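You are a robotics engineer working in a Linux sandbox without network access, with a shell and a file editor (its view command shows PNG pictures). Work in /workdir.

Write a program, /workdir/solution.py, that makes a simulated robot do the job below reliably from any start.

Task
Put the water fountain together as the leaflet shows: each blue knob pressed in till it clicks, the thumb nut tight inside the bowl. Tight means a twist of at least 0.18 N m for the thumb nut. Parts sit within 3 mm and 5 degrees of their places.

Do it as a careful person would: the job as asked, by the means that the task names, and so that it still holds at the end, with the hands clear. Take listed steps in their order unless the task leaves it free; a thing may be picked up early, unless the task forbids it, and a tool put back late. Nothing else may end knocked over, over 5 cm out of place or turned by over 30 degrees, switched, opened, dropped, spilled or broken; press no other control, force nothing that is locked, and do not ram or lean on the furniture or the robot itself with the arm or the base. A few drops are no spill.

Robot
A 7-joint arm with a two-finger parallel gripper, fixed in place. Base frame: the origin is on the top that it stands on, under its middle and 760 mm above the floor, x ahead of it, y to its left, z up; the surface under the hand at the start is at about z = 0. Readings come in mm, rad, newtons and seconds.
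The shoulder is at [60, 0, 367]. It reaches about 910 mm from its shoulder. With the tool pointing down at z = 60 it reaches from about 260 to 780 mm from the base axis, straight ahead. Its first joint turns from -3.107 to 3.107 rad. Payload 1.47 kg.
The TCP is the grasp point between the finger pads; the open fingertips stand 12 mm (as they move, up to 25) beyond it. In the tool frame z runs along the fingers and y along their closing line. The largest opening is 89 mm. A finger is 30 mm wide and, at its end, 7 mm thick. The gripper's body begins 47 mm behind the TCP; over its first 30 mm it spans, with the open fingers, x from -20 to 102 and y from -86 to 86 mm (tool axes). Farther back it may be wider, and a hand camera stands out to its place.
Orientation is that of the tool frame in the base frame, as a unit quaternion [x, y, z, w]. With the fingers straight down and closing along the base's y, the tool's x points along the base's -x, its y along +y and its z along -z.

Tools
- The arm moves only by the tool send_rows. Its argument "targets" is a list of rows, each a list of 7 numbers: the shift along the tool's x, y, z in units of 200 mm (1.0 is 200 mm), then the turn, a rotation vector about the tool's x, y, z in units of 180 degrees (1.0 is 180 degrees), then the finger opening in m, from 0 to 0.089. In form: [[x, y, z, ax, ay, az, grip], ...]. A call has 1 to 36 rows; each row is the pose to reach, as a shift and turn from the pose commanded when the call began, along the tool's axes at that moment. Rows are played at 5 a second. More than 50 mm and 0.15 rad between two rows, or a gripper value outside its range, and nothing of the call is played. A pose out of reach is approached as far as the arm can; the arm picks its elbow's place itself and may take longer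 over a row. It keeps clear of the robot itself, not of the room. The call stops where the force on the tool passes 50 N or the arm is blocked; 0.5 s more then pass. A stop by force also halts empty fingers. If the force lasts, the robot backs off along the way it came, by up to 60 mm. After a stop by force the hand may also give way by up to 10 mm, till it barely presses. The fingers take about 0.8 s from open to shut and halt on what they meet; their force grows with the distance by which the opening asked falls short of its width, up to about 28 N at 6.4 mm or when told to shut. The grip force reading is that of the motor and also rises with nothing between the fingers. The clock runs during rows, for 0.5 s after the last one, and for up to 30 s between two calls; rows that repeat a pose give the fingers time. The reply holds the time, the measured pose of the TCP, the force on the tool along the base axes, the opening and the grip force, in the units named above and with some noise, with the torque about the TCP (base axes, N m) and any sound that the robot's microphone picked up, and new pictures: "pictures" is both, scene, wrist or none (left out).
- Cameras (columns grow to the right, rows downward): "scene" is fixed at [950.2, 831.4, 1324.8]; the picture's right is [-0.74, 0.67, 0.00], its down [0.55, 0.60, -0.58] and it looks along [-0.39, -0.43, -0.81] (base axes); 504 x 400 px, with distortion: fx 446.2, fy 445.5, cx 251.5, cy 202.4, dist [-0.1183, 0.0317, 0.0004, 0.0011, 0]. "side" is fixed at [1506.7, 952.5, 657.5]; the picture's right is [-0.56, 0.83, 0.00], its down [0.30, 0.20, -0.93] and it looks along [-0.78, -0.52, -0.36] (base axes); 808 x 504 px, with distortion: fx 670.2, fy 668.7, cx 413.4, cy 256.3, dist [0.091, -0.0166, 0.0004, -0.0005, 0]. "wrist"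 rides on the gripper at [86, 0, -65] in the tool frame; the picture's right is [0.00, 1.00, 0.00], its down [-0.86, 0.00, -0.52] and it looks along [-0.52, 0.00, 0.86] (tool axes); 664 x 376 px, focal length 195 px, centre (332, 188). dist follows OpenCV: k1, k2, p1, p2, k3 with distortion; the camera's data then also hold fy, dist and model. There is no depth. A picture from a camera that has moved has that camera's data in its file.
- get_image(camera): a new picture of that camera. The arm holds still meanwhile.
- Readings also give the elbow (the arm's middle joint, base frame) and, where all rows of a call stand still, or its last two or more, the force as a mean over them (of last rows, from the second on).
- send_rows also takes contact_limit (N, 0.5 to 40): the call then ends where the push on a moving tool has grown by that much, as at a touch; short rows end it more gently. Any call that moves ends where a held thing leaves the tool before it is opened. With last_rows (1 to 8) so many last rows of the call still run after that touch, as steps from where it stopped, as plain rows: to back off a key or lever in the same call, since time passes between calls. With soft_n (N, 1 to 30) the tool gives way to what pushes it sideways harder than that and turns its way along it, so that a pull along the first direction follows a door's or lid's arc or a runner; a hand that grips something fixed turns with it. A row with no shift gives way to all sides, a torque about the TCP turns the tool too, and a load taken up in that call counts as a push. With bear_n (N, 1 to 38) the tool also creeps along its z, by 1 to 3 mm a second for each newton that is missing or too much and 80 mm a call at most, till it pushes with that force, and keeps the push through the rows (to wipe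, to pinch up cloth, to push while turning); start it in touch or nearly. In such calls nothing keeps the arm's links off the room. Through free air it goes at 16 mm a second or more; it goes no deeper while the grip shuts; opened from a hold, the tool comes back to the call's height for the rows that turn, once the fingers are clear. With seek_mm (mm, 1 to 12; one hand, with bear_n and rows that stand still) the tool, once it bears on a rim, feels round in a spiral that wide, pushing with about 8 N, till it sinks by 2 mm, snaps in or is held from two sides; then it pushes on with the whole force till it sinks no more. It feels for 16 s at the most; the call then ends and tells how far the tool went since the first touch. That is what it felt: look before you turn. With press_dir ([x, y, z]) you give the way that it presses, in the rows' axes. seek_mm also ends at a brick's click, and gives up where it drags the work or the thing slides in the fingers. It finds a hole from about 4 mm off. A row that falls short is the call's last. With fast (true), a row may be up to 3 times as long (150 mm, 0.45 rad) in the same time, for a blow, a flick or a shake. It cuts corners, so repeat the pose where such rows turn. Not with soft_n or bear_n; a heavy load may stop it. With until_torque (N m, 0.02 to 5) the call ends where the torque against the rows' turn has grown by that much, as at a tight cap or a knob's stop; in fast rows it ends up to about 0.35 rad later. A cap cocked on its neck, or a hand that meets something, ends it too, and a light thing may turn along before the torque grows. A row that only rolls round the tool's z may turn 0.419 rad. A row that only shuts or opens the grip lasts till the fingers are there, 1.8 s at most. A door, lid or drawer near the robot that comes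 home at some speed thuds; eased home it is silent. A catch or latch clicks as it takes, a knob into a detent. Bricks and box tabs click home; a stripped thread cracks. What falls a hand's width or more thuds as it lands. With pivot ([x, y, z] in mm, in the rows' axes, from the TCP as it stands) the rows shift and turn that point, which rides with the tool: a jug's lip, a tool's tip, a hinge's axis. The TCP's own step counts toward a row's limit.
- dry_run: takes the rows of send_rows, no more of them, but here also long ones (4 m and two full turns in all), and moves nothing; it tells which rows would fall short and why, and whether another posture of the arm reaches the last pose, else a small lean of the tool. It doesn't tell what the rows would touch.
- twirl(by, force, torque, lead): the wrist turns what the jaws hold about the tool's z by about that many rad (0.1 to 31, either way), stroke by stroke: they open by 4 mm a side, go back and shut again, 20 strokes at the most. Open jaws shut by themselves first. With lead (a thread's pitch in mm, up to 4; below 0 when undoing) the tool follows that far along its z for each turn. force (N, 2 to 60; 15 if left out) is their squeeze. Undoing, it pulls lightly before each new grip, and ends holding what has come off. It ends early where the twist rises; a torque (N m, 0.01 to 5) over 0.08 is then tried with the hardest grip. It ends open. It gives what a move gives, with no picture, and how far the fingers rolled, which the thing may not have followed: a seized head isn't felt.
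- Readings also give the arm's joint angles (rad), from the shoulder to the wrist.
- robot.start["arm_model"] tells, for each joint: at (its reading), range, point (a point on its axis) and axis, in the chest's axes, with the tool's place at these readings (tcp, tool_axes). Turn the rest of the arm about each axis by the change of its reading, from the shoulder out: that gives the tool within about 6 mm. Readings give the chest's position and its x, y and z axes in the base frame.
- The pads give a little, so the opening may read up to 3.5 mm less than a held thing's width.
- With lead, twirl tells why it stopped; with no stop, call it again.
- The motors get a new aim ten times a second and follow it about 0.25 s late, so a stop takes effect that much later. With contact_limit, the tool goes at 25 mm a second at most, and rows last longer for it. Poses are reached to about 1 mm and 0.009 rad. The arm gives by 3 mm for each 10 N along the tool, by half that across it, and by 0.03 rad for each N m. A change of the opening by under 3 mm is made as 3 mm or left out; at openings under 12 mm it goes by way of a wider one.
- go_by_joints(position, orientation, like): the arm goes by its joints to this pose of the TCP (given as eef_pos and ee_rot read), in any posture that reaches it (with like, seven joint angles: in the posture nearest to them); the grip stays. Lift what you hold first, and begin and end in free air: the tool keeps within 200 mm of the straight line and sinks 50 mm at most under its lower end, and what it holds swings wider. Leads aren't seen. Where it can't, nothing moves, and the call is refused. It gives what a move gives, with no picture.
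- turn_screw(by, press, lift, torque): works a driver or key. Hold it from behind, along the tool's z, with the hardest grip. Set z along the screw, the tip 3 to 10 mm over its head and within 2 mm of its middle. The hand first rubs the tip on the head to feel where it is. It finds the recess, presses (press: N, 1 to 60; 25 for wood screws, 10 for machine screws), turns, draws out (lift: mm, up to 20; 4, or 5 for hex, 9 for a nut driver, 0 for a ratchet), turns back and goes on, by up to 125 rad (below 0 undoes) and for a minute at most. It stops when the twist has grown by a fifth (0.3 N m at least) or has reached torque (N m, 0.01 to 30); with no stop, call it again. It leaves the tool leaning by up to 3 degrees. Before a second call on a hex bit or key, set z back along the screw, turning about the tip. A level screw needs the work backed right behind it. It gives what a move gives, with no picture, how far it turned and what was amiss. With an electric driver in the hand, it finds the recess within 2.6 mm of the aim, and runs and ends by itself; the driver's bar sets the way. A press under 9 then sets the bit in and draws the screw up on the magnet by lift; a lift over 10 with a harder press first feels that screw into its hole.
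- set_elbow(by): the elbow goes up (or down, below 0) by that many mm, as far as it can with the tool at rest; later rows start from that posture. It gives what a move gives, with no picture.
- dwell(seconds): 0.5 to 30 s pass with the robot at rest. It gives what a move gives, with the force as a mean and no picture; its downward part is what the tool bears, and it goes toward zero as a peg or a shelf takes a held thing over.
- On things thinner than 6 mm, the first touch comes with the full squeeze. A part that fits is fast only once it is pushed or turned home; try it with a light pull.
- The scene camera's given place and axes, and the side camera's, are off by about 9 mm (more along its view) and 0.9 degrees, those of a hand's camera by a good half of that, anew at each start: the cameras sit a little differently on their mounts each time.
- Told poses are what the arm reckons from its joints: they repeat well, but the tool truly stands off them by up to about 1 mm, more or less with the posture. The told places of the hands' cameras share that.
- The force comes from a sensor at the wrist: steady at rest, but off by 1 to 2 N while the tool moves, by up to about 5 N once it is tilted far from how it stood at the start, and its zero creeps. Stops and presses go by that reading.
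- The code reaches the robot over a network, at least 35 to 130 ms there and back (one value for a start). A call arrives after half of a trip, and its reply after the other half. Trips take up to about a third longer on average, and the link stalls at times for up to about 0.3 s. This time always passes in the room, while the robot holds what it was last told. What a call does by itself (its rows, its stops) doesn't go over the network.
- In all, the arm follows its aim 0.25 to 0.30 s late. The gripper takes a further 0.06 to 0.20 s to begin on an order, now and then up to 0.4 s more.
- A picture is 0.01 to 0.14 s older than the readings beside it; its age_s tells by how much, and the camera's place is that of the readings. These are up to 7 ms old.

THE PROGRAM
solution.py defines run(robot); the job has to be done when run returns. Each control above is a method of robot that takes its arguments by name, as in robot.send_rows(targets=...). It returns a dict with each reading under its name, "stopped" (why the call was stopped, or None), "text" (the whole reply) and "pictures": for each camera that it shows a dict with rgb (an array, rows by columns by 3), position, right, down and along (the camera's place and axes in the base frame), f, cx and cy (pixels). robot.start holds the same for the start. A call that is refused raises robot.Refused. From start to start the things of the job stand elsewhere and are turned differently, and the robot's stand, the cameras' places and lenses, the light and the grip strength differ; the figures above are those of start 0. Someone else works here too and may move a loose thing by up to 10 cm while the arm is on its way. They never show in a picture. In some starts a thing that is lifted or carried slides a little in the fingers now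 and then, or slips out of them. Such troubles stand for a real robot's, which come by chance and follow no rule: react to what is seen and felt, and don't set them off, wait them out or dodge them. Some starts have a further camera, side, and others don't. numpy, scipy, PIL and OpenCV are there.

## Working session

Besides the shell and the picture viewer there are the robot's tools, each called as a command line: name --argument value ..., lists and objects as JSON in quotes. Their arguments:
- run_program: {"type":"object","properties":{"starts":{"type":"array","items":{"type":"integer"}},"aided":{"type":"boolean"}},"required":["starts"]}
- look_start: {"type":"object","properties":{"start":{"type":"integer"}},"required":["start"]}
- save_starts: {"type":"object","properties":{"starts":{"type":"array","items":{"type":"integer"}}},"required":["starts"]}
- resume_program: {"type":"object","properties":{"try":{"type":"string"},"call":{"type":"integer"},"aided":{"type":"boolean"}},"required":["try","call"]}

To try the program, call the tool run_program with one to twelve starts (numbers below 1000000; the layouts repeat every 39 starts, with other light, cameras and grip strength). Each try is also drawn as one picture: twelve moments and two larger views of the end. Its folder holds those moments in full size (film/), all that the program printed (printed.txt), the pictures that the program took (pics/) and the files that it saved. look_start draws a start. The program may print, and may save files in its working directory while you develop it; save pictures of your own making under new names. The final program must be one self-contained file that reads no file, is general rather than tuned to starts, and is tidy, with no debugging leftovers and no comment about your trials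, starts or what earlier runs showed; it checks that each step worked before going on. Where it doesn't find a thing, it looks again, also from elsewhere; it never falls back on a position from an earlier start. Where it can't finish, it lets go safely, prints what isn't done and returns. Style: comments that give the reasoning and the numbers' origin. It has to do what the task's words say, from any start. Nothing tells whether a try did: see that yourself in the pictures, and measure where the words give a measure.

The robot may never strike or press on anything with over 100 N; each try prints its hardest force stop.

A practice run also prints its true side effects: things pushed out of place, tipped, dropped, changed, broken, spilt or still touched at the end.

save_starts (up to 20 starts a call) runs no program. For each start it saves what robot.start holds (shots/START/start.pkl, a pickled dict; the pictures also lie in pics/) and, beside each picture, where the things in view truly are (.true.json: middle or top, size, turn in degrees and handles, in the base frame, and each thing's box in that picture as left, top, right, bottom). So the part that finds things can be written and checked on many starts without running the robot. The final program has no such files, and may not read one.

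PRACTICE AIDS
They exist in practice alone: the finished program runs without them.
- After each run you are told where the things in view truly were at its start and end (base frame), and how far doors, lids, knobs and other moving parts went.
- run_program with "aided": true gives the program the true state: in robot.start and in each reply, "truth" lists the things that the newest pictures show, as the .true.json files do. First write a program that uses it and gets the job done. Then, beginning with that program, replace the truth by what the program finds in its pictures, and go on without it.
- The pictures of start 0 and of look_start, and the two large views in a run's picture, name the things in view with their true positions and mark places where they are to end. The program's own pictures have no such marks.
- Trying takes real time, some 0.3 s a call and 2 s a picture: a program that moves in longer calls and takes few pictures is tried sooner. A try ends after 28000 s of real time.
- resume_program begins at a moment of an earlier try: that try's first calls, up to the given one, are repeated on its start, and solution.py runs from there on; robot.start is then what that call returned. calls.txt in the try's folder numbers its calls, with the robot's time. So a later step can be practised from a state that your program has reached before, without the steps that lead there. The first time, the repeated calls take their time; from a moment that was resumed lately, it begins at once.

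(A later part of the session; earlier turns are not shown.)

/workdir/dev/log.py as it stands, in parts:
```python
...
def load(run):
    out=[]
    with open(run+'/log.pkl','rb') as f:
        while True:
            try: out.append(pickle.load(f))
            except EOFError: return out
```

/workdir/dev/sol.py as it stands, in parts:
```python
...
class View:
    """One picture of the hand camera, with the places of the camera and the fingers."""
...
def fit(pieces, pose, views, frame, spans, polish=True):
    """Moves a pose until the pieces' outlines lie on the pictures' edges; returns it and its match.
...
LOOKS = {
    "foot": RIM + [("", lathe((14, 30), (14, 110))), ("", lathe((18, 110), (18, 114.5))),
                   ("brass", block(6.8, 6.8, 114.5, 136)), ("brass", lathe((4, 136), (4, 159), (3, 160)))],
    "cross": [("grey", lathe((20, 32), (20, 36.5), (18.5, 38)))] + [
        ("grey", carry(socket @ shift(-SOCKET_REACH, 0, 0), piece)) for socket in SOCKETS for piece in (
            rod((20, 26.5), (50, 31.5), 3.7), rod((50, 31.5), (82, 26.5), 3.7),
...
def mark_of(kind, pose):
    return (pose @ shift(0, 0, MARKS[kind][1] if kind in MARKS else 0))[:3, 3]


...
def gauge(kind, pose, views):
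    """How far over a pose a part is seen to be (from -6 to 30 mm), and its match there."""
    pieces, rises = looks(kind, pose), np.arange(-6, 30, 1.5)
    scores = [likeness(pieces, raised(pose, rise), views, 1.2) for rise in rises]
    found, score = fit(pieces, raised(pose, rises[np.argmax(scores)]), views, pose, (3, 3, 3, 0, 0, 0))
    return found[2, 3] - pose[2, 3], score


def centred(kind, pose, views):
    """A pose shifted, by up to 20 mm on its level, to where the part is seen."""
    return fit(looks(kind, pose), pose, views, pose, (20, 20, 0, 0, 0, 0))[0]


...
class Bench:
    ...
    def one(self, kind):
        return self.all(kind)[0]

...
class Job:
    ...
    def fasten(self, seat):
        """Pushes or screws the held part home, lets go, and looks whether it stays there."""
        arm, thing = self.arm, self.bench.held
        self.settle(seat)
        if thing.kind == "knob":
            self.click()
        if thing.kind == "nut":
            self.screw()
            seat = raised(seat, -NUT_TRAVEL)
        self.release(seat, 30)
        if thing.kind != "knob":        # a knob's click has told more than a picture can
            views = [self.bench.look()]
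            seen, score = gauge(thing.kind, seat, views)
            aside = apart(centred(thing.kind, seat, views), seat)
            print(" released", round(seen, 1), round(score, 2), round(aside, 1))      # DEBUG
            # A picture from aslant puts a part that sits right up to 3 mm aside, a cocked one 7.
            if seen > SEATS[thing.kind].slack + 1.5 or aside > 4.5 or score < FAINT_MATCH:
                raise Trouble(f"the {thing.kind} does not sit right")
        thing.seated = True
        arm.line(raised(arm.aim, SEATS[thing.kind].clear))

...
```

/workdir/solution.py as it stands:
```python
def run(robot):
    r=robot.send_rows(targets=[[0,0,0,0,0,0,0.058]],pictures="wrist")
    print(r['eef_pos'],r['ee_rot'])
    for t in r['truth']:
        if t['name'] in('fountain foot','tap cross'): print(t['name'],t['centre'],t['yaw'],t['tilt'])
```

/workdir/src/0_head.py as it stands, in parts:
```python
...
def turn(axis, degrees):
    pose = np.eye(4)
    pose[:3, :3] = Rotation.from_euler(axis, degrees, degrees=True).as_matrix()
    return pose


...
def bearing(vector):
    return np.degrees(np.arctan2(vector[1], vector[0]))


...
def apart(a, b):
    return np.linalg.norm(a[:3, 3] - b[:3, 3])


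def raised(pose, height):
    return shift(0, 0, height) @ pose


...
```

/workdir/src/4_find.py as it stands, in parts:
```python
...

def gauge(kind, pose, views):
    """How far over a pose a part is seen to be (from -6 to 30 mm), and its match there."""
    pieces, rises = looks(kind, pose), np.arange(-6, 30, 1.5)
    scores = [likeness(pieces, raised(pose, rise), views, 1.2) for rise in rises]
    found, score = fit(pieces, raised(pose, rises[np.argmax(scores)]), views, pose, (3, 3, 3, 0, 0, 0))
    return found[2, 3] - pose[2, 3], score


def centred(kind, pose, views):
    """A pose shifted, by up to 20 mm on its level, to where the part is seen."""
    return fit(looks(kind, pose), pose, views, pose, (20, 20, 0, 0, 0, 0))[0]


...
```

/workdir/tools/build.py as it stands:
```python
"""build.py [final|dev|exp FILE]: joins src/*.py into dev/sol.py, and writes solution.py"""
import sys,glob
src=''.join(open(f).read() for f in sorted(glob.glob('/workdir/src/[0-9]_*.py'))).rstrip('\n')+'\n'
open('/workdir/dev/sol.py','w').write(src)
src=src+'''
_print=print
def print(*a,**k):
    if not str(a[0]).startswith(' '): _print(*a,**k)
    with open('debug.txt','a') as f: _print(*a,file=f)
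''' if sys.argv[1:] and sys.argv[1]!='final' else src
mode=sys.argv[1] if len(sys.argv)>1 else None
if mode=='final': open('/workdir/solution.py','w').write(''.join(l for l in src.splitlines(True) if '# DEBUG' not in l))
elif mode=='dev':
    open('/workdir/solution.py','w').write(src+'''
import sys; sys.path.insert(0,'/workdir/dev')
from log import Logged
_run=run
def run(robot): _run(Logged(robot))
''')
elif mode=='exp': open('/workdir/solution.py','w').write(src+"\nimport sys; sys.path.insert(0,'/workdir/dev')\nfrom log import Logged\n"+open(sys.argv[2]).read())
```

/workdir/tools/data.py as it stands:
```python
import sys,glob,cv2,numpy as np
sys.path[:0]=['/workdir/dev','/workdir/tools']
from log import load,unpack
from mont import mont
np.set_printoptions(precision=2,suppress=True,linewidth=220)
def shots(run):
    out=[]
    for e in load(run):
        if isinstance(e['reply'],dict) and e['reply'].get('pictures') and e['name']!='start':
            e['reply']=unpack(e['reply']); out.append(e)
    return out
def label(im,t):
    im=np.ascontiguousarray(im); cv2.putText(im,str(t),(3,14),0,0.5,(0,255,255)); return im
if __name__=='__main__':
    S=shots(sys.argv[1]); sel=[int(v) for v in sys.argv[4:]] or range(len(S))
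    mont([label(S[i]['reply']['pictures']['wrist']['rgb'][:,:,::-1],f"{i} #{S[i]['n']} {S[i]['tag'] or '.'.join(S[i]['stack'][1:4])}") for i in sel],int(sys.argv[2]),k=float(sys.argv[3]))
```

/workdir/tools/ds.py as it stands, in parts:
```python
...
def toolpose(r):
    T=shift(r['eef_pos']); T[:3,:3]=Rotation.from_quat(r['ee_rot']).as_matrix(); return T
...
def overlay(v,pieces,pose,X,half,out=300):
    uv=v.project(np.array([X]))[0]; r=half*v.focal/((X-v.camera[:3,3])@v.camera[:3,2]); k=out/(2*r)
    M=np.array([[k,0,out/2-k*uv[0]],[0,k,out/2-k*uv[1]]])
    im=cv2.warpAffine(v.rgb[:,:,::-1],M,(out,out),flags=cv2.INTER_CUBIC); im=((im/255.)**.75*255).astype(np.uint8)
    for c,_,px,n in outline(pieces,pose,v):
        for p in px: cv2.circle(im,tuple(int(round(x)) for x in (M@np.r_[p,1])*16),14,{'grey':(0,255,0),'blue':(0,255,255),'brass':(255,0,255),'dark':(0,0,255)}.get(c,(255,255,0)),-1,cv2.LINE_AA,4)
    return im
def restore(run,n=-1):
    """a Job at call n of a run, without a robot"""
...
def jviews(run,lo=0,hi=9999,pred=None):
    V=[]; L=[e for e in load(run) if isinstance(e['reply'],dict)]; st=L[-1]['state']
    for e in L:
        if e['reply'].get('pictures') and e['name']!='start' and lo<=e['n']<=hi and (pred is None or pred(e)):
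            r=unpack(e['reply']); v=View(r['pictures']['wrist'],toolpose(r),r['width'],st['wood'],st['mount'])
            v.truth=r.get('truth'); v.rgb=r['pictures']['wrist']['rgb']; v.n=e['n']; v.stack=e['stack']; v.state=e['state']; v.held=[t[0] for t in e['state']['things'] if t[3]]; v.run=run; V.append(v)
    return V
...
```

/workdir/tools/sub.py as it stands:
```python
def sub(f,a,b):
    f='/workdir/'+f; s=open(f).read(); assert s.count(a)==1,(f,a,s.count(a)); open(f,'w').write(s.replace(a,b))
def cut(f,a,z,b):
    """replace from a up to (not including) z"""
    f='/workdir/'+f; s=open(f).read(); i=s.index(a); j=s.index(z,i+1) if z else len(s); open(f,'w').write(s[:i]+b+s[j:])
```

```bash
cd /workdir && ls runs/049_start1012/pics; cat > /tmp/u14.py <<'EOF'
import sys; sys.path.insert(0,'/workdir/tools')
from ds import *
import json
J=restore('/workdir/runs/048_start1012',70); B=J.bench
f=sorted(glob.glob('/workdir/runs/049_start1012/pics/*_wrist.png'))[-1]
c=json.load(open(f[:-3]+'json')); c['rgb']=cv2.imread(f)[:,:,::-1].copy()
v=View(c,toolpose({'eef_pos':[350.7,90,178.7],'ee_rot':[.92,.391,.001,0]}),58,B.wood,B.mount); v.rgb=c['rgb']
seat=B.one('cross').pose; print(seat[:3,3],bearing(seat[:3,0]))
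for dy in (-2,0,2):
    s=seat@turn('z',dy); print(gauge('cross',s,[v]),apart(centred('cross',s,[v]),s))
cv2.imwrite('/tmp/o.png',overlay(v,LOOKS['cross'],seat,mark_of('cross',seat),110,600))
EOF
python /tmp/u14.py; grep -h released runs/04[1-8]*/debug.txt | awk '{print $2,$3,$4}' | sort -k3 -n | tail -8 | tr '\n' ';'; for f in runs/04[1-8]*/debug.txt; do grep -m1 released $f; done | tr '\n' ';' | sed 's/released//g'
```

```text
082_wrist.json
082_wrist.png
[349.5   90.37  99.  ] 0.4902600204531342
(np.float64(1.2037994574762223), np.float32(0.38038188)) 0.8751743629052748
(np.float64(-0.22829022080770756), np.float32(0.275886)) 3.672194354351736
(np.float64(-2.4061654468194433), np.float32(0.11924281)) 6.6974863532479425
-0.2 0.37 2.1;0.3 0.27 2.1;2.0 0.38 2.1;-2.9 0.78 2.6;-1.0 0.42 2.8;2.2 0.39 2.8;-0.4 0.43 3.0;1.6 0.25 3.3;  1.3 0.37 1.1;  0.8 0.41 0.3;  1.6 0.35 1.3;  1.2 0.39 1.2;  2.0 0.38 2.1;  1.3 0.41 1.4;  1.8 0.37 1.9;  1.7 0.45 0.2;  1.5 0.39 2.0;  1.5 0.41 1.8;  0.3 0.27 2.1;  1.5 0.36 1.6;  1.4 0.36 1.6;  2.2 0.39 2.8;  0.9 0.33 1.4;  1.0 0.31 1.4;  1.6 0.35 1.6;  1.2 0.34 1.9;  1.6 0.38 1.3;  1.1 0.36 1.3;  1.7 0.4 1.6;  1.6 0.25 3.3;  0.8 0.4 0.3;  1.7 0.36 1.4;  1.0 0.28 1.7;  1.0 0.38 0.1;  1.2 0.28 1.9;  1.7 0.34 1.7;
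```

View /tmp/o.png

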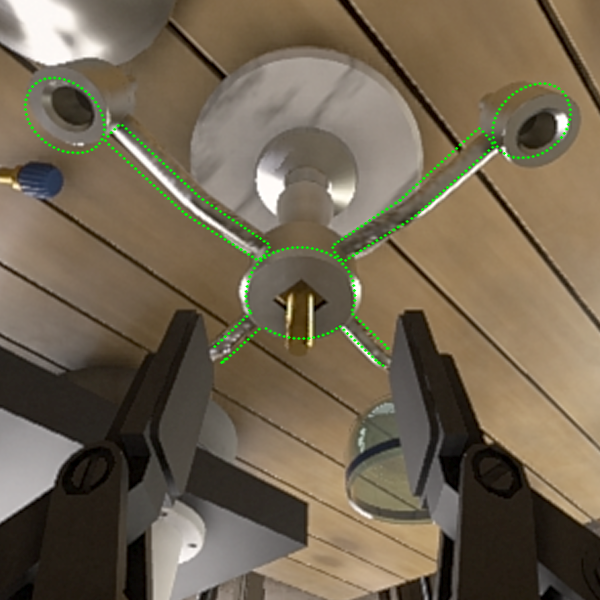

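```bash
cd /workdir && python - <<'EOF'
import sys; sys.path.insert(0,'/workdir/tools')
from sub import *
f='src/4_find.py'
sub(f,'''def gauge(kind, pose, views):''','''TURN_PLAY = {"cross": 4}                # on the square spigot; the other parts are round


def gauge(kind, pose, views):''')
sub(f,'''    found, score = fit(pieces, raised(pose, rises[np.argmax(scores)]), views, pose, (3, 3, 3, 0, 0, 0))
''','''    found, score = fit(pieces, raised(pose, rises[np.argmax(scores)]), views, pose,
                       (3, 3, 3, 0, 0, TURN_PLAY.get(kind, 0)))
''')
sub(f,'(20, 20, 0, 0, 0, 0))[0]','(20, 20, 0, 0, 0, TURN_PLAY.get(kind, 0)))[0]')
EOF
python /tmp/u14.py; cat > /tmp/u15.py <<'EOF'
import sys; sys.path.insert(0,'/workdir/tools')
from ds import *
out=[]
for run in sorted(glob.glob('/workdir/runs/04[12468]*_start*')):
    V=jviews(run,0,140,lambda e:e['stack'][-3:]==['fasten','look','send'])
    v=V[0]; seat=[t[1] for t in v.state['things'] if t[0]=='cross'][0]
    a,b=gauge('cross',seat,[v]); out.append('%.1f %.2f %.1f'%(a,b,apart(centred('cross',seat,[v]),seat)))
    for dz in (-12,):
        a,b=gauge('cross',raised(seat,dz),[v]); out[-1]+=' (%.0f)'%a
print('; '.join(out))
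EOF
timeout 500 python /tmp/u15.py
```

```text
[349.5   90.37  99.  ] 0.4902600204531342
(np.float64(1.1476351573182768), np.float32(0.3862948)) 0.49599819615394425
(np.float64(1.1347356161440416), np.float32(0.38554302)) 0.4675885455530135
(np.float64(-1.0431092845020373), np.float32(0.35291004)) 0.5477561152044423Traceback (most recent call last):
  File "/tmp/u15.py", line 5, in <module>
    V=jviews(run,0,140,lambda e:e['stack'][-3:]==['fasten','look','send'])
  File "/workdir/tools/ds.py", line 52, in jviews
    V=[]; L=[e for e in load(run) if isinstance(e['reply'],dict)]; st=L[-1]['state']
                        ~~~~^^^^^
  File "/workdir/dev/log.py", line 33, in load
    with open(run+'/log.pkl','rb') as f:
         ~~~~^^^^^^^^^^^^^^^^^^^^^
FileNotFoundError: [Errno 2] No such file or directory: '/workdir/runs/042_start444/log.pkl'
```

```bash
cd /workdir && sed -i "s#sorted(glob.glob('/workdir/runs/04\[12468\]\*_start\*'))#[f[:-8] for f in sorted(glob.glob('/workdir/runs/04[12468]*_start*/log.pkl'))]#" /tmp/u15.py && timeout 500 python /tmp/u15.py
```

```text
1.2 0.37 1.0 (13); 0.9 0.42 0.4 (13); 1.7 0.36 0.9 (14); 1.2 0.39 0.8 (13); 2.1 0.38 2.1 (14); 1.3 0.41 1.3 (13); 1.7 0.45 0.7 (14); 1.5 0.39 2.3 (13); 1.4 0.40 1.0 (13); 0.9 0.36 2.7 (13); 1.5 0.36 1.5 (13); 2.0 0.39 2.5 (14); 0.9 0.33 1.4 (13); 1.0 0.30 1.2 (13); 1.7 0.36 1.5 (14); 1.3 0.34 2.4 (13); 1.6 0.39 0.6 (14); 1.1 0.39 0.8 (13); 1.8 0.40 0.9 (14); 1.2 0.32 1.0 (13); 0.9 0.41 0.3 (13); 1.7 0.36 1.4 (14); 1.0 0.38 0.2 (13); 1.0 0.31 1.6 (13); 1.9 0.40 1.5 (14)
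```

```bash
cd /workdir && python tools/build.py final && awk 'length>108' solution.py | wc -l; md5sum solution.py; cp solution.py dev/final_v3.py
```

```text
0
b778a4cfa5a360531afd7ab06dcf649b  solution.py
```

run_program --starts '[1016,1017,1018,1019,1020,1021]'

```text
start 1016: the program ran to its end; ended at 938 s after 512 calls; force stops 0; side effects: none; picture: runs/050_start1016/film.png
truly, at the start (base frame, mm): fountain foot middle [381.0, 150.0, 80.0], turned 94.0 degrees; tap cross middle [424.0, -53.0, 19.0], turned 151.0 degrees; cork washer middle [382.0, -336.0, 4.0], turned -137.0 degrees; glass bowl middle [245.0, -180.0, 38.0], turned 90.0 degrees; ice sieve middle [385.0, 475.0, 16.0], turned 90.0 degrees; domed lid middle [423.0, 323.0, 33.0], turned 94.0 degrees; tap knob middle [296.0, 346.0, 12.0], turned 47.0 degrees; tap knob middle [297.0, 298.0, 12.0], turned -175.0 degrees; tap knob middle [382.0, 591.0, 12.0], turned -15.0 degrees; tap knob middle [329.0, 579.0, 12.0], turned 14.0 degrees; thumb nut middle [232.0, -362.0, 16.0], turned 125.0 degrees
truly, at the end (base frame, mm): fountain foot middle [381.0, 152.0, 80.0], turned 93.0 degrees; tap cross middle [381.0, 152.0, 118.0], turned -179.0 degrees; cork washer middle [381.0, 153.0, 141.0], turned -44.0 degrees; glass bowl middle [382.0, 153.0, 182.0], turned -118.0 degrees; ice sieve middle [382.0, 152.0, 220.0], turned 45.0 degrees; domed lid middle [382.0, 152.0, 248.0], turned 82.0 degrees; tap knob middle [473.0, 154.0, 142.0], turned -45.0 degrees; tap knob middle [289.0, 151.0, 142.0], turned 76.0 degrees; tap knob middle [383.0, 60.0, 142.0], turned -30.0 degrees; tap knob middle [380.0, 244.0, 142.0], turned 26.0 degrees; thumb nut middle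 [381.0, 152.0, 174.0], turned 44.0 degrees
The fountain is put together.

start 1017: the program ran to its end; ended at 1313 s after 656 calls; force stops 0; side effects: none; picture: runs/050_start1017/film.png
truly, at the start (base frame, mm): fountain foot middle [329.0, 147.0, 80.0], turned 88.0 degrees; tap cross middle [349.0, -55.0, 19.0], turned 139.0 degrees; cork washer middle [337.0, -320.0, 4.0], turned -113.0 degrees; glass bowl middle [229.0, -61.0, 38.0], turned 105.0 degrees; ice sieve middle [335.0, 475.0, 16.0], turned 90.0 degrees; domed lid middle [380.0, 312.0, 33.0], turned 90.0 degrees; tap knob middle [268.0, 374.0, 12.0], turned 130.0 degrees; tap knob middle [263.0, 306.0, 12.0], turned -40.0 degrees; tap knob middle [277.0, 625.0, 12.0], turned 138.0 degrees; tap knob middle [212.0, 625.0, 12.0], turned -45.0 degrees; thumb nut middle [189.0, -307.0, 16.0], turned 110.0 degrees
truly, at the end (base frame, mm): fountain foot middle [329.0, 146.0, 80.0], turned 87.0 degrees; tap cross middle [329.0, 146.0, 118.0], turned 177.0 degrees; cork washer middle [329.0, 146.0, 141.0], turned -11.0 degrees; glass bowl middle [329.0, 145.0, 182.0], turned -137.0 degrees; ice sieve middle [330.0, 145.0, 220.0], turned 59.0 degrees; domed lid middle [329.0, 145.0, 248.0], turned 103.0 degrees; tap knob middle [237.0, 151.0, 142.0], turned -31.0 degrees; tap knob middle [333.0, 238.0, 142.0], turned -47.0 degrees; tap knob middle [421.0, 142.0, 142.0], turned 15.0 degrees; tap knob middle [325.0, 55.0, 142.0], turned -73.0 degrees; thumb nut middle [329.0, 146.0, 174.0], turned 75.0 degrees
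With the knob: a part slipped out of the fingers.
With the knob: the fingers cannot get at the knob.
With the knob: the fingers cannot get at the knob.
The fountain is put together.

start 1018: the program ran to its end; ended at 938 s after 443 calls; force stops 0; side effects: none; picture: runs/050_start1018/film.png
truly, at the start (base frame, mm): fountain foot middle [384.0, 98.0, 80.0], turned 83.0 degrees; tap cross middle [415.0, -100.0, 19.0], turned 135.0 degrees; cork washer middle [335.0, -386.0, 4.0], turned 162.0 degrees; glass bowl middle [267.0, -204.0, 38.0], turned 98.0 degrees; ice sieve middle [385.0, 425.0, 16.0], turned 90.0 degrees; domed lid middle [410.0, 266.0, 33.0], turned 96.0 degrees; tap knob middle [357.0, 564.0, 12.0], turned -2.0 degrees; tap knob middle [283.0, 612.0, 12.0], turned -47.0 degrees; tap knob middle [298.0, 426.0, 12.0], turned 14.0 degrees; tap knob middle [290.0, 223.0, 12.0], turned -22.0 degrees; thumb nut middle [384.0, -295.0, 16.0], turned -140.0 degrees; knob holder middle [260.0, 440.0, 10.0], turned 180.0 degrees
truly, at the end (base frame, mm): fountain foot middle [385.0, 98.0, 80.0], turned 82.0 degrees; tap cross middle [385.0, 98.0, 118.0], turned 172.0 degrees; cork washer middle [386.0, 97.0, 141.0], turned -102.0 degrees; glass bowl middle [385.0, 98.0, 182.0], turned -150.0 degrees; ice sieve middle [384.0, 98.0, 220.0], turned 51.0 degrees; domed lid middle [384.0, 97.0, 248.0], turned 88.0 degrees; tap knob middle [398.0, 189.0, 142.0], turned 27.0 degrees; tap knob middle [372.0, 7.0, 142.0], turned -53.0 degrees; tap knob middle [294.0, 110.0, 142.0], turned 82.0 degrees; tap knob middle [476.0, 85.0, 142.0], turned -38.0 degrees; thumb nut middle [385.0, 98.0, 174.0], turned 36.0 degrees
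The fountain is put together.

start 1019: the program ran to its end; ended at 1088 s after 607 calls; force stops 0; side effects: none; picture: runs/050_start1019/film.png
truly, at the start (base frame, mm): fountain foot middle [372.0, 200.0, 80.0], turned 89.0 degrees; tap cross middle [498.0, -14.0, 19.0], turned 161.0 degrees; cork washer middle [278.0, -168.0, 4.0], turned 103.0 degrees; glass bowl middle [265.0, -39.0, 38.0], turned 120.0 degrees; ice sieve middle [385.0, 525.0, 16.0], turned 90.0 degrees; domed lid middle [395.0, 367.0, 33.0], turned 95.0 degrees; tap knob middle [284.0, 383.0, 12.0], turned 81.0 degrees; tap knob middle [287.0, 317.0, 12.0], turned 106.0 degrees; tap knob middle [260.0, 568.0, 25.0], turned 90.0 degrees; tap knob middle [295.0, 667.0, 12.0], turned -44.0 degrees; thumb nut middle [256.0, -256.0, 16.0], turned -26.0 degrees; knob holder middle [260.0, 540.0, 10.0], turned -180.0 degrees; leaflet middle [90.0, 533.0, 133.0], turned 79.0 degrees
truly, at the end (base frame, mm): fountain foot middle [372.0, 200.0, 80.0], turned 89.0 degrees; tap cross middle [372.0, 200.0, 118.0], turned 179.0 degrees; cork washer middle [278.0, -168.0, 4.0], turned 103.0 degrees; glass bowl middle [265.0, -39.0, 38.0], turned 120.0 degrees; ice sieve middle [385.0, 525.0, 16.0], turned 90.0 degrees; domed lid middle [395.0, 367.0, 33.0], turned 95.0 degrees; tap knob middle [370.0, 108.0, 142.0], turned 26.0 degrees; tap knob middle [280.0, 202.0, 142.0], turned 78.0 degrees; tap knob middle [260.0, 568.0, 25.0], turned 90.0 degrees; tap knob middle [464.0, 198.0, 142.0], turned 32.0 degrees; thumb nut middle [256.0, -256.0, 16.0], turned -26.0 degrees
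With the knob: the fingers cannot get at the knob.
With the knob: the fingers cannot get at the knob.
With the knob: the fingers cannot get at the knob.
With the knob: the fingers cannot get at the knob.
With the knob: the fingers cannot get at the knob.
With the knob: the fingers cannot get at the knob.
With the knob: the fingers cannot get at the knob.
With the knob: the fingers cannot get at the knob.
With the knob: the fingers cannot get at the knob.
With the knob: the fingers cannot get at the knob.
With the knob: the fingers cannot get at the knob.
With the knob: the fingers cannot get at the knob.
With the knob: the fingers cannot get at the knob.
With the knob: the fingers cannot get at the knob.
Not done: the knob, washer, bowl, nut, sieve, lid still to go on.

start 1020: the program ran to its end; ended at 862 s after 437 calls; force stops 0; side effects: none; picture: runs/050_start1020/film.png
truly, at the start (base frame, mm): fountain foot middle [350.0, 140.0, 80.0], turned 90.0 degrees; tap cross middle [396.0, -71.0, 19.0], turned 134.0 degrees; cork washer middle [312.0, -77.0, 4.0], turned 64.0 degrees; glass bowl middle [195.0, -180.0, 38.0], turned 90.0 degrees; ice sieve middle [323.0, 459.0, 16.0], turned 84.0 degrees; domed lid middle [368.0, 296.0, 33.0], turned 89.0 degrees; tap knob middle [261.0, 320.0, 12.0], turned 99.0 degrees; tap knob middle [352.0, 582.0, 12.0], turned -36.0 degrees; tap knob middle [250.0, 651.0, 12.0], turned -86.0 degrees; tap knob middle [299.0, 621.0, 12.0], turned -36.0 degrees; thumb nut middle [287.0, -300.0, 16.0], turned 66.0 degrees; knob holder middle [210.0, 490.0, 10.0], turned 180.0 degrees
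truly, at the end (base frame, mm): fountain foot middle [350.0, 140.0, 80.0], turned 90.0 degrees; tap cross middle [350.0, 140.0, 118.0], turned 180.0 degrees; cork washer middle [350.0, 140.0, 141.0], turned 4.0 degrees; glass bowl middle [349.0, 141.0, 182.0], turned -104.0 degrees; ice sieve middle [348.0, 140.0, 220.0], turned 54.0 degrees; domed lid middle [348.0, 140.0, 248.0], turned 87.0 degrees; tap knob middle [442.0, 140.0, 142.0], turned -31.0 degrees; tap knob middle [350.0, 232.0, 142.0], turned 30.0 degrees; tap knob middle [258.0, 141.0, 142.0], turned 89.0 degrees; tap knob middle [350.0, 48.0, 142.0], turned -45.0 degrees; thumb nut middle [350.0, 140.0, 174.0], turned 40.0 degrees
The fountain is put together.

start 1021: the program ran to its end; ended at 882 s after 439 calls; force stops 0; side effects: none; picture: runs/050_start1021/film.png
truly, at the start (base frame, mm): fountain foot middle [350.0, -10.0, 80.0], turned 90.0 degrees; tap cross middle [382.0, -220.0, 19.0], turned 144.0 degrees; cork washer middle [320.0, -324.0, 4.0], turned 62.0 degrees; glass bowl middle [195.0, -330.0, 38.0], turned 90.0 degrees; ice sieve middle [335.0, 325.0, 16.0], turned 90.0 degrees; domed lid middle [349.0, 165.0, 33.0], turned 84.0 degrees; tap knob middle [229.0, 137.0, 12.0], turned 128.0 degrees; tap knob middle [251.0, 454.0, 12.0], turned -98.0 degrees; tap knob middle [291.0, 415.0, 12.0], turned -169.0 degrees; tap knob middle [215.0, 214.0, 12.0], turned -174.0 degrees; thumb nut middle [257.0, -467.0, 16.0], turned -60.0 degrees
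truly, at the end (base frame, mm): fountain foot middle [350.0, -10.0, 80.0], turned 90.0 degrees; tap cross middle [350.0, -10.0, 118.0], turned 90.0 degrees; cork washer middle [349.0, -11.0, 141.0], turned 46.0 degrees; glass bowl middle [349.0, -9.0, 182.0], turned 179.0 degrees; ice sieve middle [349.0, -10.0, 220.0], turned 30.0 degrees; domed lid middle [349.0, -10.0, 248.0], turned 38.0 degrees; tap knob middle [351.0, 82.0, 142.0], turned 29.0 degrees; tap knob middle [350.0, -102.0, 142.0], turned -62.0 degrees; tap knob middle [442.0, -11.0, 142.0], turned -1.0 degrees; tap knob middle [258.0, -9.0, 142.0], turned -60.0 degrees; thumb nut middle [350.0, -10.0, 174.0], turned 39.0 degrees
The fountain is put together.
```

```bash
cd /workdir && md5sum solution.py dev/final_v3.py && ls runs | tail -20 && wc -l src/*.py && ls runs/050_start1019 && cat runs/050_start1019/printed.txt
```

```text
b778a4cfa5a360531afd7ab06dcf649b  solution.py
b778a4cfa5a360531afd7ab06dcf649b  dev/final_v3.py
046_start462
046_start463
046_start496
047_start1010
047_start1011
047_start1012
047_start1013
047_start1014
047_start1015
048_start1010
048_start1012
048_start470
048_start471
049_start1012
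050_start1016
050_start1017
050_start1018
050_start1019
050_start1020
050_start1021
   91 src/0_head.py
  114 src/1_shapes.py
  198 src/2_arm.py
  274 src/3_see.py
  208 src/4_find.py
  121 src/5_grasp.py
  328 src/6_bench.py
  362 src/7_job.py
 1696 total
calls.txt
film
film.png
pics
printed.txt
solution.py
With the knob: the fingers cannot get at the knob.
With the knob: the fingers cannot get at the knob.
With the knob: the fingers cannot get at the knob.
With the knob: the fingers cannot get at the knob.
With the knob: the fingers cannot get at the knob.
With the knob: the fingers cannot get at the knob.
With the knob: the fingers cannot get at the knob.
With the knob: the fingers cannot get at the knob.
With the knob: the fingers cannot get at the knob.
With the knob: the fingers cannot get at the knob.
With the knob: the fingers cannot get at the knob.
With the knob: the fingers cannot get at the knob.
With the knob: the fingers cannot get at the knob.
With the knob: the fingers cannot get at the knob.
Not done: the knob, washer, bowl, nut, sieve, lid still to go on.
```

```bash
cd /workdir && cat src/0_head.py src/1_shapes.py src/2_arm.py
```

```text
"""Puts the water fountain together in the leaflet's order.

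Lengths are in mm and angles in degrees, but for the joints (rad). A pose is a 4x4 matrix in
the base frame, where the table top is z = 0. A part's own frame has its origin in the middle
of its underside and z up, as the part sits in the finished fountain.
"""
import collections
import copy
import itertools
import re

import cv2
import numpy as np
from scipy.spatial.transform import Rotation


class Trouble(Exception):
    """A step did not work out; the text says how."""


# ---------------------------------------------------------------------------------- poses

UP = np.array([0.0, 0.0, 1.0])


def shift(*xyz):
    pose = np.eye(4)
    pose[:3, 3] = np.hstack(xyz)
    return pose


def turn(axis, degrees):
    pose = np.eye(4)
    pose[:3, :3] = Rotation.from_euler(axis, degrees, degrees=True).as_matrix()
    return pose


def nudge(amounts):
    """The pose for a shift and a rotation vector."""
    pose = shift(amounts[:3])
    pose[:3, :3] = Rotation.from_rotvec(amounts[3:], degrees=True).as_matrix()
    return pose


def inverse(pose):
    return np.linalg.inv(pose)


def carry(pose, points):
    """Points given in the frame of a pose (or of each of many), in the outer frame."""
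    return points @ np.swapaxes(pose[..., :3, :3], -1, -2) + pose[..., None, :3, 3]


def unit(vectors):
    return vectors / np.maximum(np.linalg.norm(vectors, axis=-1, keepdims=True), 1e-9)


def bearing(vector):
    return np.degrees(np.arctan2(vector[1], vector[0]))


def heading(yaw):
    return turn("z", yaw)[:3, 0]


def upright(pose):
    return pose[2, 2] > 0.8


def lies(pose):
    return abs(pose[2, 2]) < 0.5


def alike(a, b, distance, degrees):
    """Whether two poses differ by less than a distance and an angle."""
    cosine = ((a[:3, :3].T @ b[:3, :3]).trace() - 1) / 2
    return apart(a, b) < distance and cosine > np.cos(np.radians(degrees))


def apart(a, b):
    return np.linalg.norm(a[:3, 3] - b[:3, 3])


def raised(pose, height):
    return shift(0, 0, height) @ pose


def pointing_down(place, yaw, tilt=0.0):
    """A tool pose with the camera's side towards yaw and the fingers leaning that way by tilt."""
    return shift(place) @ turn("z", yaw) @ turn("x", 180) @ turn("y", tilt)


# --------------------------------------------------------------------------------- shapes

# Rings (radius, bottom, top, inner radius) that enclose each round part, measured from pictures.
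ROUND = {
    "foot": [(72, 0, 21, 0), (34, 21, 34, 0), (19, 34, 115, 0), (10, 115, 136, 0), (4.5, 136, 160, 0)],
    "cross": [(20, 16, 38, 0)],
    "knob": [(4.5, 0, 12, 0), (7.5, 12, 16, 0), (11.3, 16, 34, 0)],
    "washer": [(21, 0, 8, 0)],
    "bowl": [(44, 0, 4.5, 0), (56, 4.5, 20, 42), (62, 20, 42, 52), (64, 42, 75, 59)],
    "nut": [(17, 0, 4, 0), (9.5, 4, 29, 0), (14.5, 29, 49, 0)],
    "sieve": [(58, 0, 3, 0), (66, 3, 18, 52), (8, 3, 32, 0)],
    "lid": [(66, 0, 14, 0), (56, 14, 28, 0), (38, 28, 42, 0), (11.5, 42, 65, 0)],
}
SOCKET_REACH = 92.0                     # from the cross's middle to each of its sockets
SOCKETS = [turn("z", 90 * k) @ shift(SOCKET_REACH, 0, 0) for k in range(4)]
HOLDER_SIZE, HOLE_PITCH = np.array([210.0, 44.0, 20.0]), 55.0
HOLES = [shift(x * HOLE_PITCH, 0, 20) for x in (-1.5, -0.5, 0.5, 1.5)]
LEAFLET_WIDTH, LEAFLET_LENGTH, LEAFLET_LEAN = 420.0, 295.0, 25.0
SHOULDER = np.array([60.0, 0.0])        # the first joint's axis
WIDE_OPEN = 89.0


# A solid is the pose into its frame, its half sizes and, for a ring, its wall's mean radius.
def ring(pose, radius, bottom, top, inner=0):
    mean = (radius + inner) / 2 if inner else 0
    half = np.array([radius - mean, (top - bottom) / 2])
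    return inverse(pose @ shift(0, 0, (bottom + top) / 2)), half, mean


def box(pose, low, high):
    low, high = np.array(low, float), np.array(high, float)
    return inverse(pose @ shift((low + high) / 2)), (high - low) / 2, 0


# The robot's own column, the plate under it with the 12 mm that it keeps off that, and its pole.
COLUMN = ring(shift(SHOULDER, 0), 80, 0, 430)
STAND = [COLUMN, box(np.eye(4), (-162, -142, 48), (150, 234, 114)), ring(shift(-115, 165, 0), 30, 0, 1100)]


def solids(kind, pose):
    """The boxes and rings that enclose a thing."""
    if kind == "holder":
        return [box(pose, HOLDER_SIZE * [-.5, -.5, 0], HOLDER_SIZE * [.5, .5, 1])]
    if kind == "leaflet":               # its frame: middle of the lower edge, y to the back
        board = pose @ turn("x", -LEAFLET_LEAN)
        return [box(board, (-LEAFLET_WIDTH / 2, -5, -30), (LEAFLET_WIDTH / 2, 90, LEAFLET_LENGTH))]
    found = [ring(pose, *size) for size in ROUND[kind]]
    if kind == "cross":
        for socket in SOCKETS:
            found += [ring(pose @ socket, 10.5, 16, 38), ring(pose @ socket, 5, 0, 16),
                      box(pose @ socket, (-SOCKET_REACH, -4.5, 14), (0, 4.5, 36))]
    return found


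def skin(kind):
    """Balls (x, y, z, radius) over a part's surface, to test its clearance while it is held."""
    around = np.radians(np.arange(0, 360, 22.5))
    balls = [(radius * np.cos(a), radius * np.sin(a), z, 0)
             for radius, bottom, top, _ in ROUND[kind] for z in (bottom, top) for a in around]
    if kind == "cross":
        for socket in SOCKETS:
            x, y = socket[:2, 3]
            balls += [(x * part, y * part, 26, 10) for part in (.4, .6, .8, 1)] + [(x, y, 5, 5)]
    return np.array(balls)


def fingertip(opening):
    """How far the fingertips stand beyond the TCP: they swing on links 55 long (12 to 25)."""
    return np.sqrt(55.0 ** 2 - (opening / 2 - 9) ** 2) - 30


def hand(opening):
    """Balls (x, y, z, radius) that make up the hand, in the tool frame."""
    tip, balls = fingertip(opening), []
    # A finger is 30 wide; its thickness grows with the distance from its end.
    for back, thick in ((0, 7), (5, 7), (9, 13), (16, 13), (23, 13), (30, 13), (38, 13),
                        (46, 22), (54, 33), (61, 42), (73, 45), (85, 45)):
        across = np.linspace(-15, 15, 6 if back < 40 else 3)
        balls += [(x, side * (opening / 2 + y), tip - back, 0)
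                  for x in across for side in (-1, 1) for y in (0, thick)]
    balls += [(0, y, -67, 21) for y in (-32, -16, 0, 16, 32)]                  # body
    balls += [(0, y, z, 38) for y in (-16, 16) for z in (-105, -135)]
    balls += [(90, y, -74, 24) for y in (-6, 6)]                               # camera
    balls += [(70, 0, -100, 18), (50, 0, -120, 18), (-45, 0, -85, 24), (-45, 0, -107, 24)]
    balls += [(0, 0, z, 47) for z in (-170, -205, -240, -270)]                 # wrist
    return np.array(balls, float)


def gaps(points, radii, obstacles, table=True):
    """For each set of balls (n, k, 3), its least distance from the obstacles and the table."""
    least = (points[..., 2] - radii).min(-1) if table else np.full(len(points), np.inf)
    low = points.min(1) - radii.max() - 60
    high = points.max(1) + radii.max() + 60
    for into, half, mean in obstacles:
        middle, reach = -into[:3, :3].T @ into[:3, 3], np.linalg.norm(half) + mean
        near = np.flatnonzero(((low < middle + reach) & (high > middle - reach)).all(1))
        local = carry(into, points[near])
        if len(half) == 2:
            local = np.stack([np.hypot(local[..., 0], local[..., 1]) - mean, local[..., 2]], -1)
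        out = np.abs(local) - half
        distance = np.linalg.norm(np.maximum(out, 0), axis=-1) + np.minimum(out.max(-1), 0)
        least[near] = np.minimum(least[near], (distance - radii).min(-1))
    return least


def gap_at(point, obstacles):
    return gaps(point[None, None], np.zeros(1), obstacles, table=False)[0]


def clearance(poses, balls, obstacles, table=True):
    """The least gap at each tool pose, for balls that ride with the tool."""
    return gaps(carry(np.array(poses), balls[:, :3]), balls[:, 3], obstacles, table)


# ------------------------------------------------------------------------------------ arm

class Kinematics:
    """The arm's model from robot.start, for many postures at once."""

    def __init__(self, start):
        model, chest = start["arm_model"], np.array(start["chest position"])
        self.rest = np.array(model["at"])
        self.low, self.high = np.array(model["range"]).T
        self.points = np.array(model["point"]) + chest
        self.axes = unit(np.array(model["axis"]))
        self.crosses = np.array([np.cross(np.eye(3), axis) for axis in self.axes])
        self.tool = shift(np.array(model["tcp"]) + chest)
        self.tool[:3, :3] = Rotation.from_matrix(np.array(model["tool_axes"]).T).as_matrix()

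    def forward(self, joints):
        """Tool poses, and the points and axes of the joints."""
        angles = (np.atleast_2d(joints) - self.rest)[:, :, None, None]
        link, points, axes = np.tile(np.eye(4), (len(angles), 1, 1)), [], []
        for i, (point, axis, cross) in enumerate(zip(self.points, self.axes, self.crosses)):
            points.append(link[:, :3, :3] @ point + link[:, :3, 3])
            axes.append(link[:, :3, :3] @ axis)
            link[:, :3, :3] = link[:, :3, :3] @ (np.eye(3) + np.sin(angles[:, i]) * cross
                                                 + (1 - np.cos(angles[:, i])) * (cross @ cross))
            link[:, :3, 3] = points[-1] - link[:, :3, :3] @ point
        return link @ self.tool, np.stack(points, 1), np.stack(axes, 1)

    def solve(self, goals, joints, steps=30, pull=0.0):
        """Damped least squares from the given joints; pull draws the elbow up on the way.

        Returns the joints and whether they reach the goal within their ranges.
        """
        joints = np.array(np.atleast_2d(joints), float)
        for step in range(steps):
            poses, points, axes = self.forward(joints)
            # 300 mm, the length of a link, count as much as 1 rad.
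            miss = np.hstack([(goals[:, :3, 3] - poses[:, :3, 3]) / 300, Rotation.from_matrix(
                goals[:, :3, :3] @ poses[:, :3, :3].transpose(0, 2, 1)).as_rotvec()])
            across = np.concatenate([np.cross(axes, poses[:, None, :3, 3] - points) / 300, axes], 2)
            jacobian = across.transpose(0, 2, 1)
            wish = np.zeros_like(joints)
            if step < steps - 6:
                wish[:, 2] = -pull * joints[:, 2]
            rest = miss[..., None] - jacobian @ wish[..., None]
            change = (across @ np.linalg.solve(jacobian @ across + 2e-4 * np.eye(6), rest))[..., 0]
            change += wish
            joints += change / np.maximum(1, np.abs(change).max(1, keepdims=True) / 0.4)
            joints[:, ::2] = (joints[:, ::2] + np.pi) % (2 * np.pi) - np.pi
            joints[:, 1::2] = np.clip(joints[:, 1::2], self.low[1::2], self.high[1::2])
        inside = ((joints > self.low + 0.05) & (joints < self.high - 0.05)).all(1)
        return joints, inside & (np.linalg.norm(miss, axis=1) < 0.003)

    def postures(self, goals):
        """For each goal the easiest posture, elbow up, and its cost (inf: out of reach)."""
        goals = np.repeat(np.array(goals), 3, 0)
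        joints = np.tile([0, 0, 0, 2.2, 0, 1.0, 0], (len(goals), 1))
        wrists = goals[:, :3, 3] - 250 * goals[:, :3, 2]
        joints[:, 0] = np.arctan2(wrists[:, 1] - SHOULDER[1], wrists[:, 0] - SHOULDER[0])
        joints[:, 4] = np.tile([-1.3, 0, 1.3], len(goals) // 3)
        joints, reached = self.solve(goals, joints, 36, pull=0.3)
        # Rows need room to either side of every joint, and a wrist that is not stretched out.
        room = np.minimum(joints - self.low, self.high - joints)
        cost = (joints ** 2 @ [0.02, 0, 1, 0, 0.15, 0, 0.06]
                + 15 * (np.maximum(0.45 - room, 0) ** 2).sum(1)
                + 2 * np.maximum(0.4 - joints[:, 5], 0) + 3 * np.maximum(1.1 - joints[:, 3], 0))
        cost = np.where(reached, cost, np.inf).reshape(-1, 3)
        return joints.reshape(-1, 3, 7)[np.arange(len(cost)), cost.argmin(1)], cost.min(1)

    def link_gaps(self, joints, obstacles):
        """The least gap of the elbow and the forearm; off its column the robot keeps by itself."""
        obstacles = [solid for solid in obstacles if solid is not COLUMN]
        _, points, axes = self.forward(joints)
        along = np.linspace(0, 1, 6)[:, None]
        line = points[:, 3:4] * (1 - along) + points[:, 5:6] * along
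        motor = points[:, 3:4] - 80 * axes[:, 3:4]      # it stands out to one side of the elbow
        return gaps(np.hstack([motor, line]), np.array([80.0, 85, 85, 80, 70, 65, 60]), obstacles)


class Arm:
    """Moves the tool and keeps the newest readings."""

    def __init__(self, robot):
        self.robot, self.model = robot, Kinematics(robot.start)
        self.holding, self.clicked = 0.0, False         # the width of what is held; whether it has clicked
        self.read(robot.start)
        self.grip = self.width

    def read(self, reply, aim=None):
        """Takes in a reply. The tool scatters by 0.4 mm round its aim, so moves count from that."""
        self.reply, self.stopped = reply, reply["stopped"]
        self.pose = shift(reply["eef_pos"])
        self.pose[:3, :3] = Rotation.from_quat(reply["ee_rot"]).as_matrix()
        self.aim = self.pose if aim is None or self.stopped or apart(aim, self.pose) > 3 else aim
        self.joints, self.width = np.array(reply["joint angles"]), reply["width"]
        self.force = np.array(reply.get("mean force", reply["contact_force"]))
        self.clicked |= bool(re.search("heard.*(snap|click)", reply["text"]))
        gone = self.width < 1 or "left the tool" in reply["text"]
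        if self.holding and (gone or self.width < self.holding - 3):
            self.holding = 0.0 if gone else self.width
            if not self.clicked:                # a knob may jump from the fingers as it snaps in
                raise Trouble(f"a part slipped {'out of' if gone else 'in'} the fingers")

    def send(self, steps, **options):
        """Plays rows, given as poses relative to the tool."""
        rows = [[*(step[:3, 3] / 200), *(Rotation.from_matrix(step[:3, :3]).as_rotvec() / np.pi),
                 self.grip / 1000] for step in steps]
        self.read(self.robot.send_rows(targets=np.array(rows).tolist(), **options),
                  None if "bear_n" in options else self.aim @ steps[-1])

    def line(self, goal, speed=150.0, **options):
        """Goes straight to a pose (speed in mm/s); False if the tool is stopped or falls short."""
        if "contact_limit" in options:  # on something rigid, a touch at 25 mm/s can peak at 50 N
            speed = 15.0
        step = inverse(self.aim) @ goal
        way, spin = step[:3, 3], Rotation.from_matrix(step[:3, :3]).as_rotvec(degrees=True)
        # Rows are played at 5 a second, 36 to a call, and may turn by 8.6 degrees each.
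        count = int(max(np.linalg.norm(way) * 5 / speed, np.linalg.norm(spin) / 7)) + 1
        poses = [self.aim @ nudge(np.append(way, spin) * k / count) for k in range(1, count + 1)]
        for first in range(0, count, 36):
            self.send(inverse(self.aim) @ poses[first:first + 36], **options)
            if self.stopped:
                return False
        return apart(self.pose, goal) < 4

    def jaws(self, opening):
        self.grip, self.holding, self.clicked = min(opening, WIDE_OPEN), 0.0, False
        self.send([np.eye(4)] * 2)

    def press(self, newtons, **options):
        """Bears straight down with a force."""
        self.send([np.eye(4)] * 10, bear_n=newtons, press_dir=(-self.pose[2, :3]).tolist(), **options)

    def twirl(self, **options):
        """Turns what is between the fingers and opens them; returns how far they rolled (rad)."""
        self.holding = 0.0
        self.read(self.robot.twirl(**options))
        self.grip = self.width
        return self.reply["fingers rolled"]

    def twist(self):
        """The mean moment about the vertical: on a tight nut, single readings scatter by 0.1 N m."""
        moments = []
        for _ in range(6):
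            self.send([np.eye(4)])
            moments.append(self.reply["moment"][2])
        return np.mean(moments)

    def route(self, goal, balls, obstacles):
        """A way up, across and down to the goal, as low as is clear: two corners, and postures."""
        last, cost = self.model.postures([goal])
        if not np.isfinite(cost[0]):
            raise Trouble("a place is out of the arm's reach")
        ends = np.array([self.aim, goal])
        # Pass things at 25 mm, but for the ends, which may lie nearer to something.
        end_gaps = np.minimum(clearance(ends, balls, obstacles) - 1, 25)
        best = None
        # Stretching the arm on the way swings the elbow clear of the pole behind it.
        for height, stretch in itertools.product(np.arange(min(ends[:, 2, 3]), 520, 30), (0, 0.3, 0.6)):
            tops = ends.copy()
            tops[:, 2, 3] = np.maximum(tops[:, 2, 3], height)
            corners, reached = self.model.solve(tops, [self.joints, last[0]], 14)
            if not reached[1] or (not reached[0] and height > ends[0, 2, 3]):
                continue
            middle = corners.mean(0) + stretch * np.array([0, 1, 0, -1, 0, 0, 0])
            across = np.vstack([np.linspace(corners[0], middle, 13),
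                                np.linspace(middle, corners[1], 13)[1:]])
            poses = self.model.forward(across)[0]
            from_ends = np.linalg.norm(poses[:, None, :3, 3] - ends[:, :3, 3], axis=2)
            needed = np.minimum((end_gaps + 0.3 * from_ends).min(1), 25)
            spare = min((clearance(poses, balls, obstacles) - needed).min(),
                        self.model.link_gaps(across, obstacles).min())
            if best is None or spare > best[0] + 1:
                # Legs of up to 0.9 rad keep the robot's own way close to the one checked here.
                swing = np.abs(corners[1] - corners[0]).max()
                legs = 1 if swing < 0.9 and not stretch else 2 * int(swing / 1.8 + 1)
                best = spare, tops, across[24 // legs::24 // legs]
            if spare >= 0:
                break
        if best is None or best[0] < -15:
            raise Trouble("the arm has no clear way")
        return best[1:]

    def travel(self, goal, balls, obstacles):
        """Goes to a pose in free air, in an easy posture; False if something stopped the arm."""
        tops, postures = self.route(goal, balls, obstacles)
        if apart(self.pose, tops[0]) > 3 and not self.line(tops[0]):
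            return False
        for joints, pose in zip(postures, [*self.model.forward(postures)[0][:-1], tops[1]]):
            try:
                self.read(self.robot.go_by_joints(
                    position=pose[:3, 3].tolist(), like=joints.tolist(),
                    orientation=Rotation.from_matrix(pose[:3, :3]).as_quat().tolist()), pose)
            except self.robot.Refused:
                self.line(pose)
            if self.stopped:
                return False
        return apart(self.pose, goal) < 3 or self.line(goal)
```

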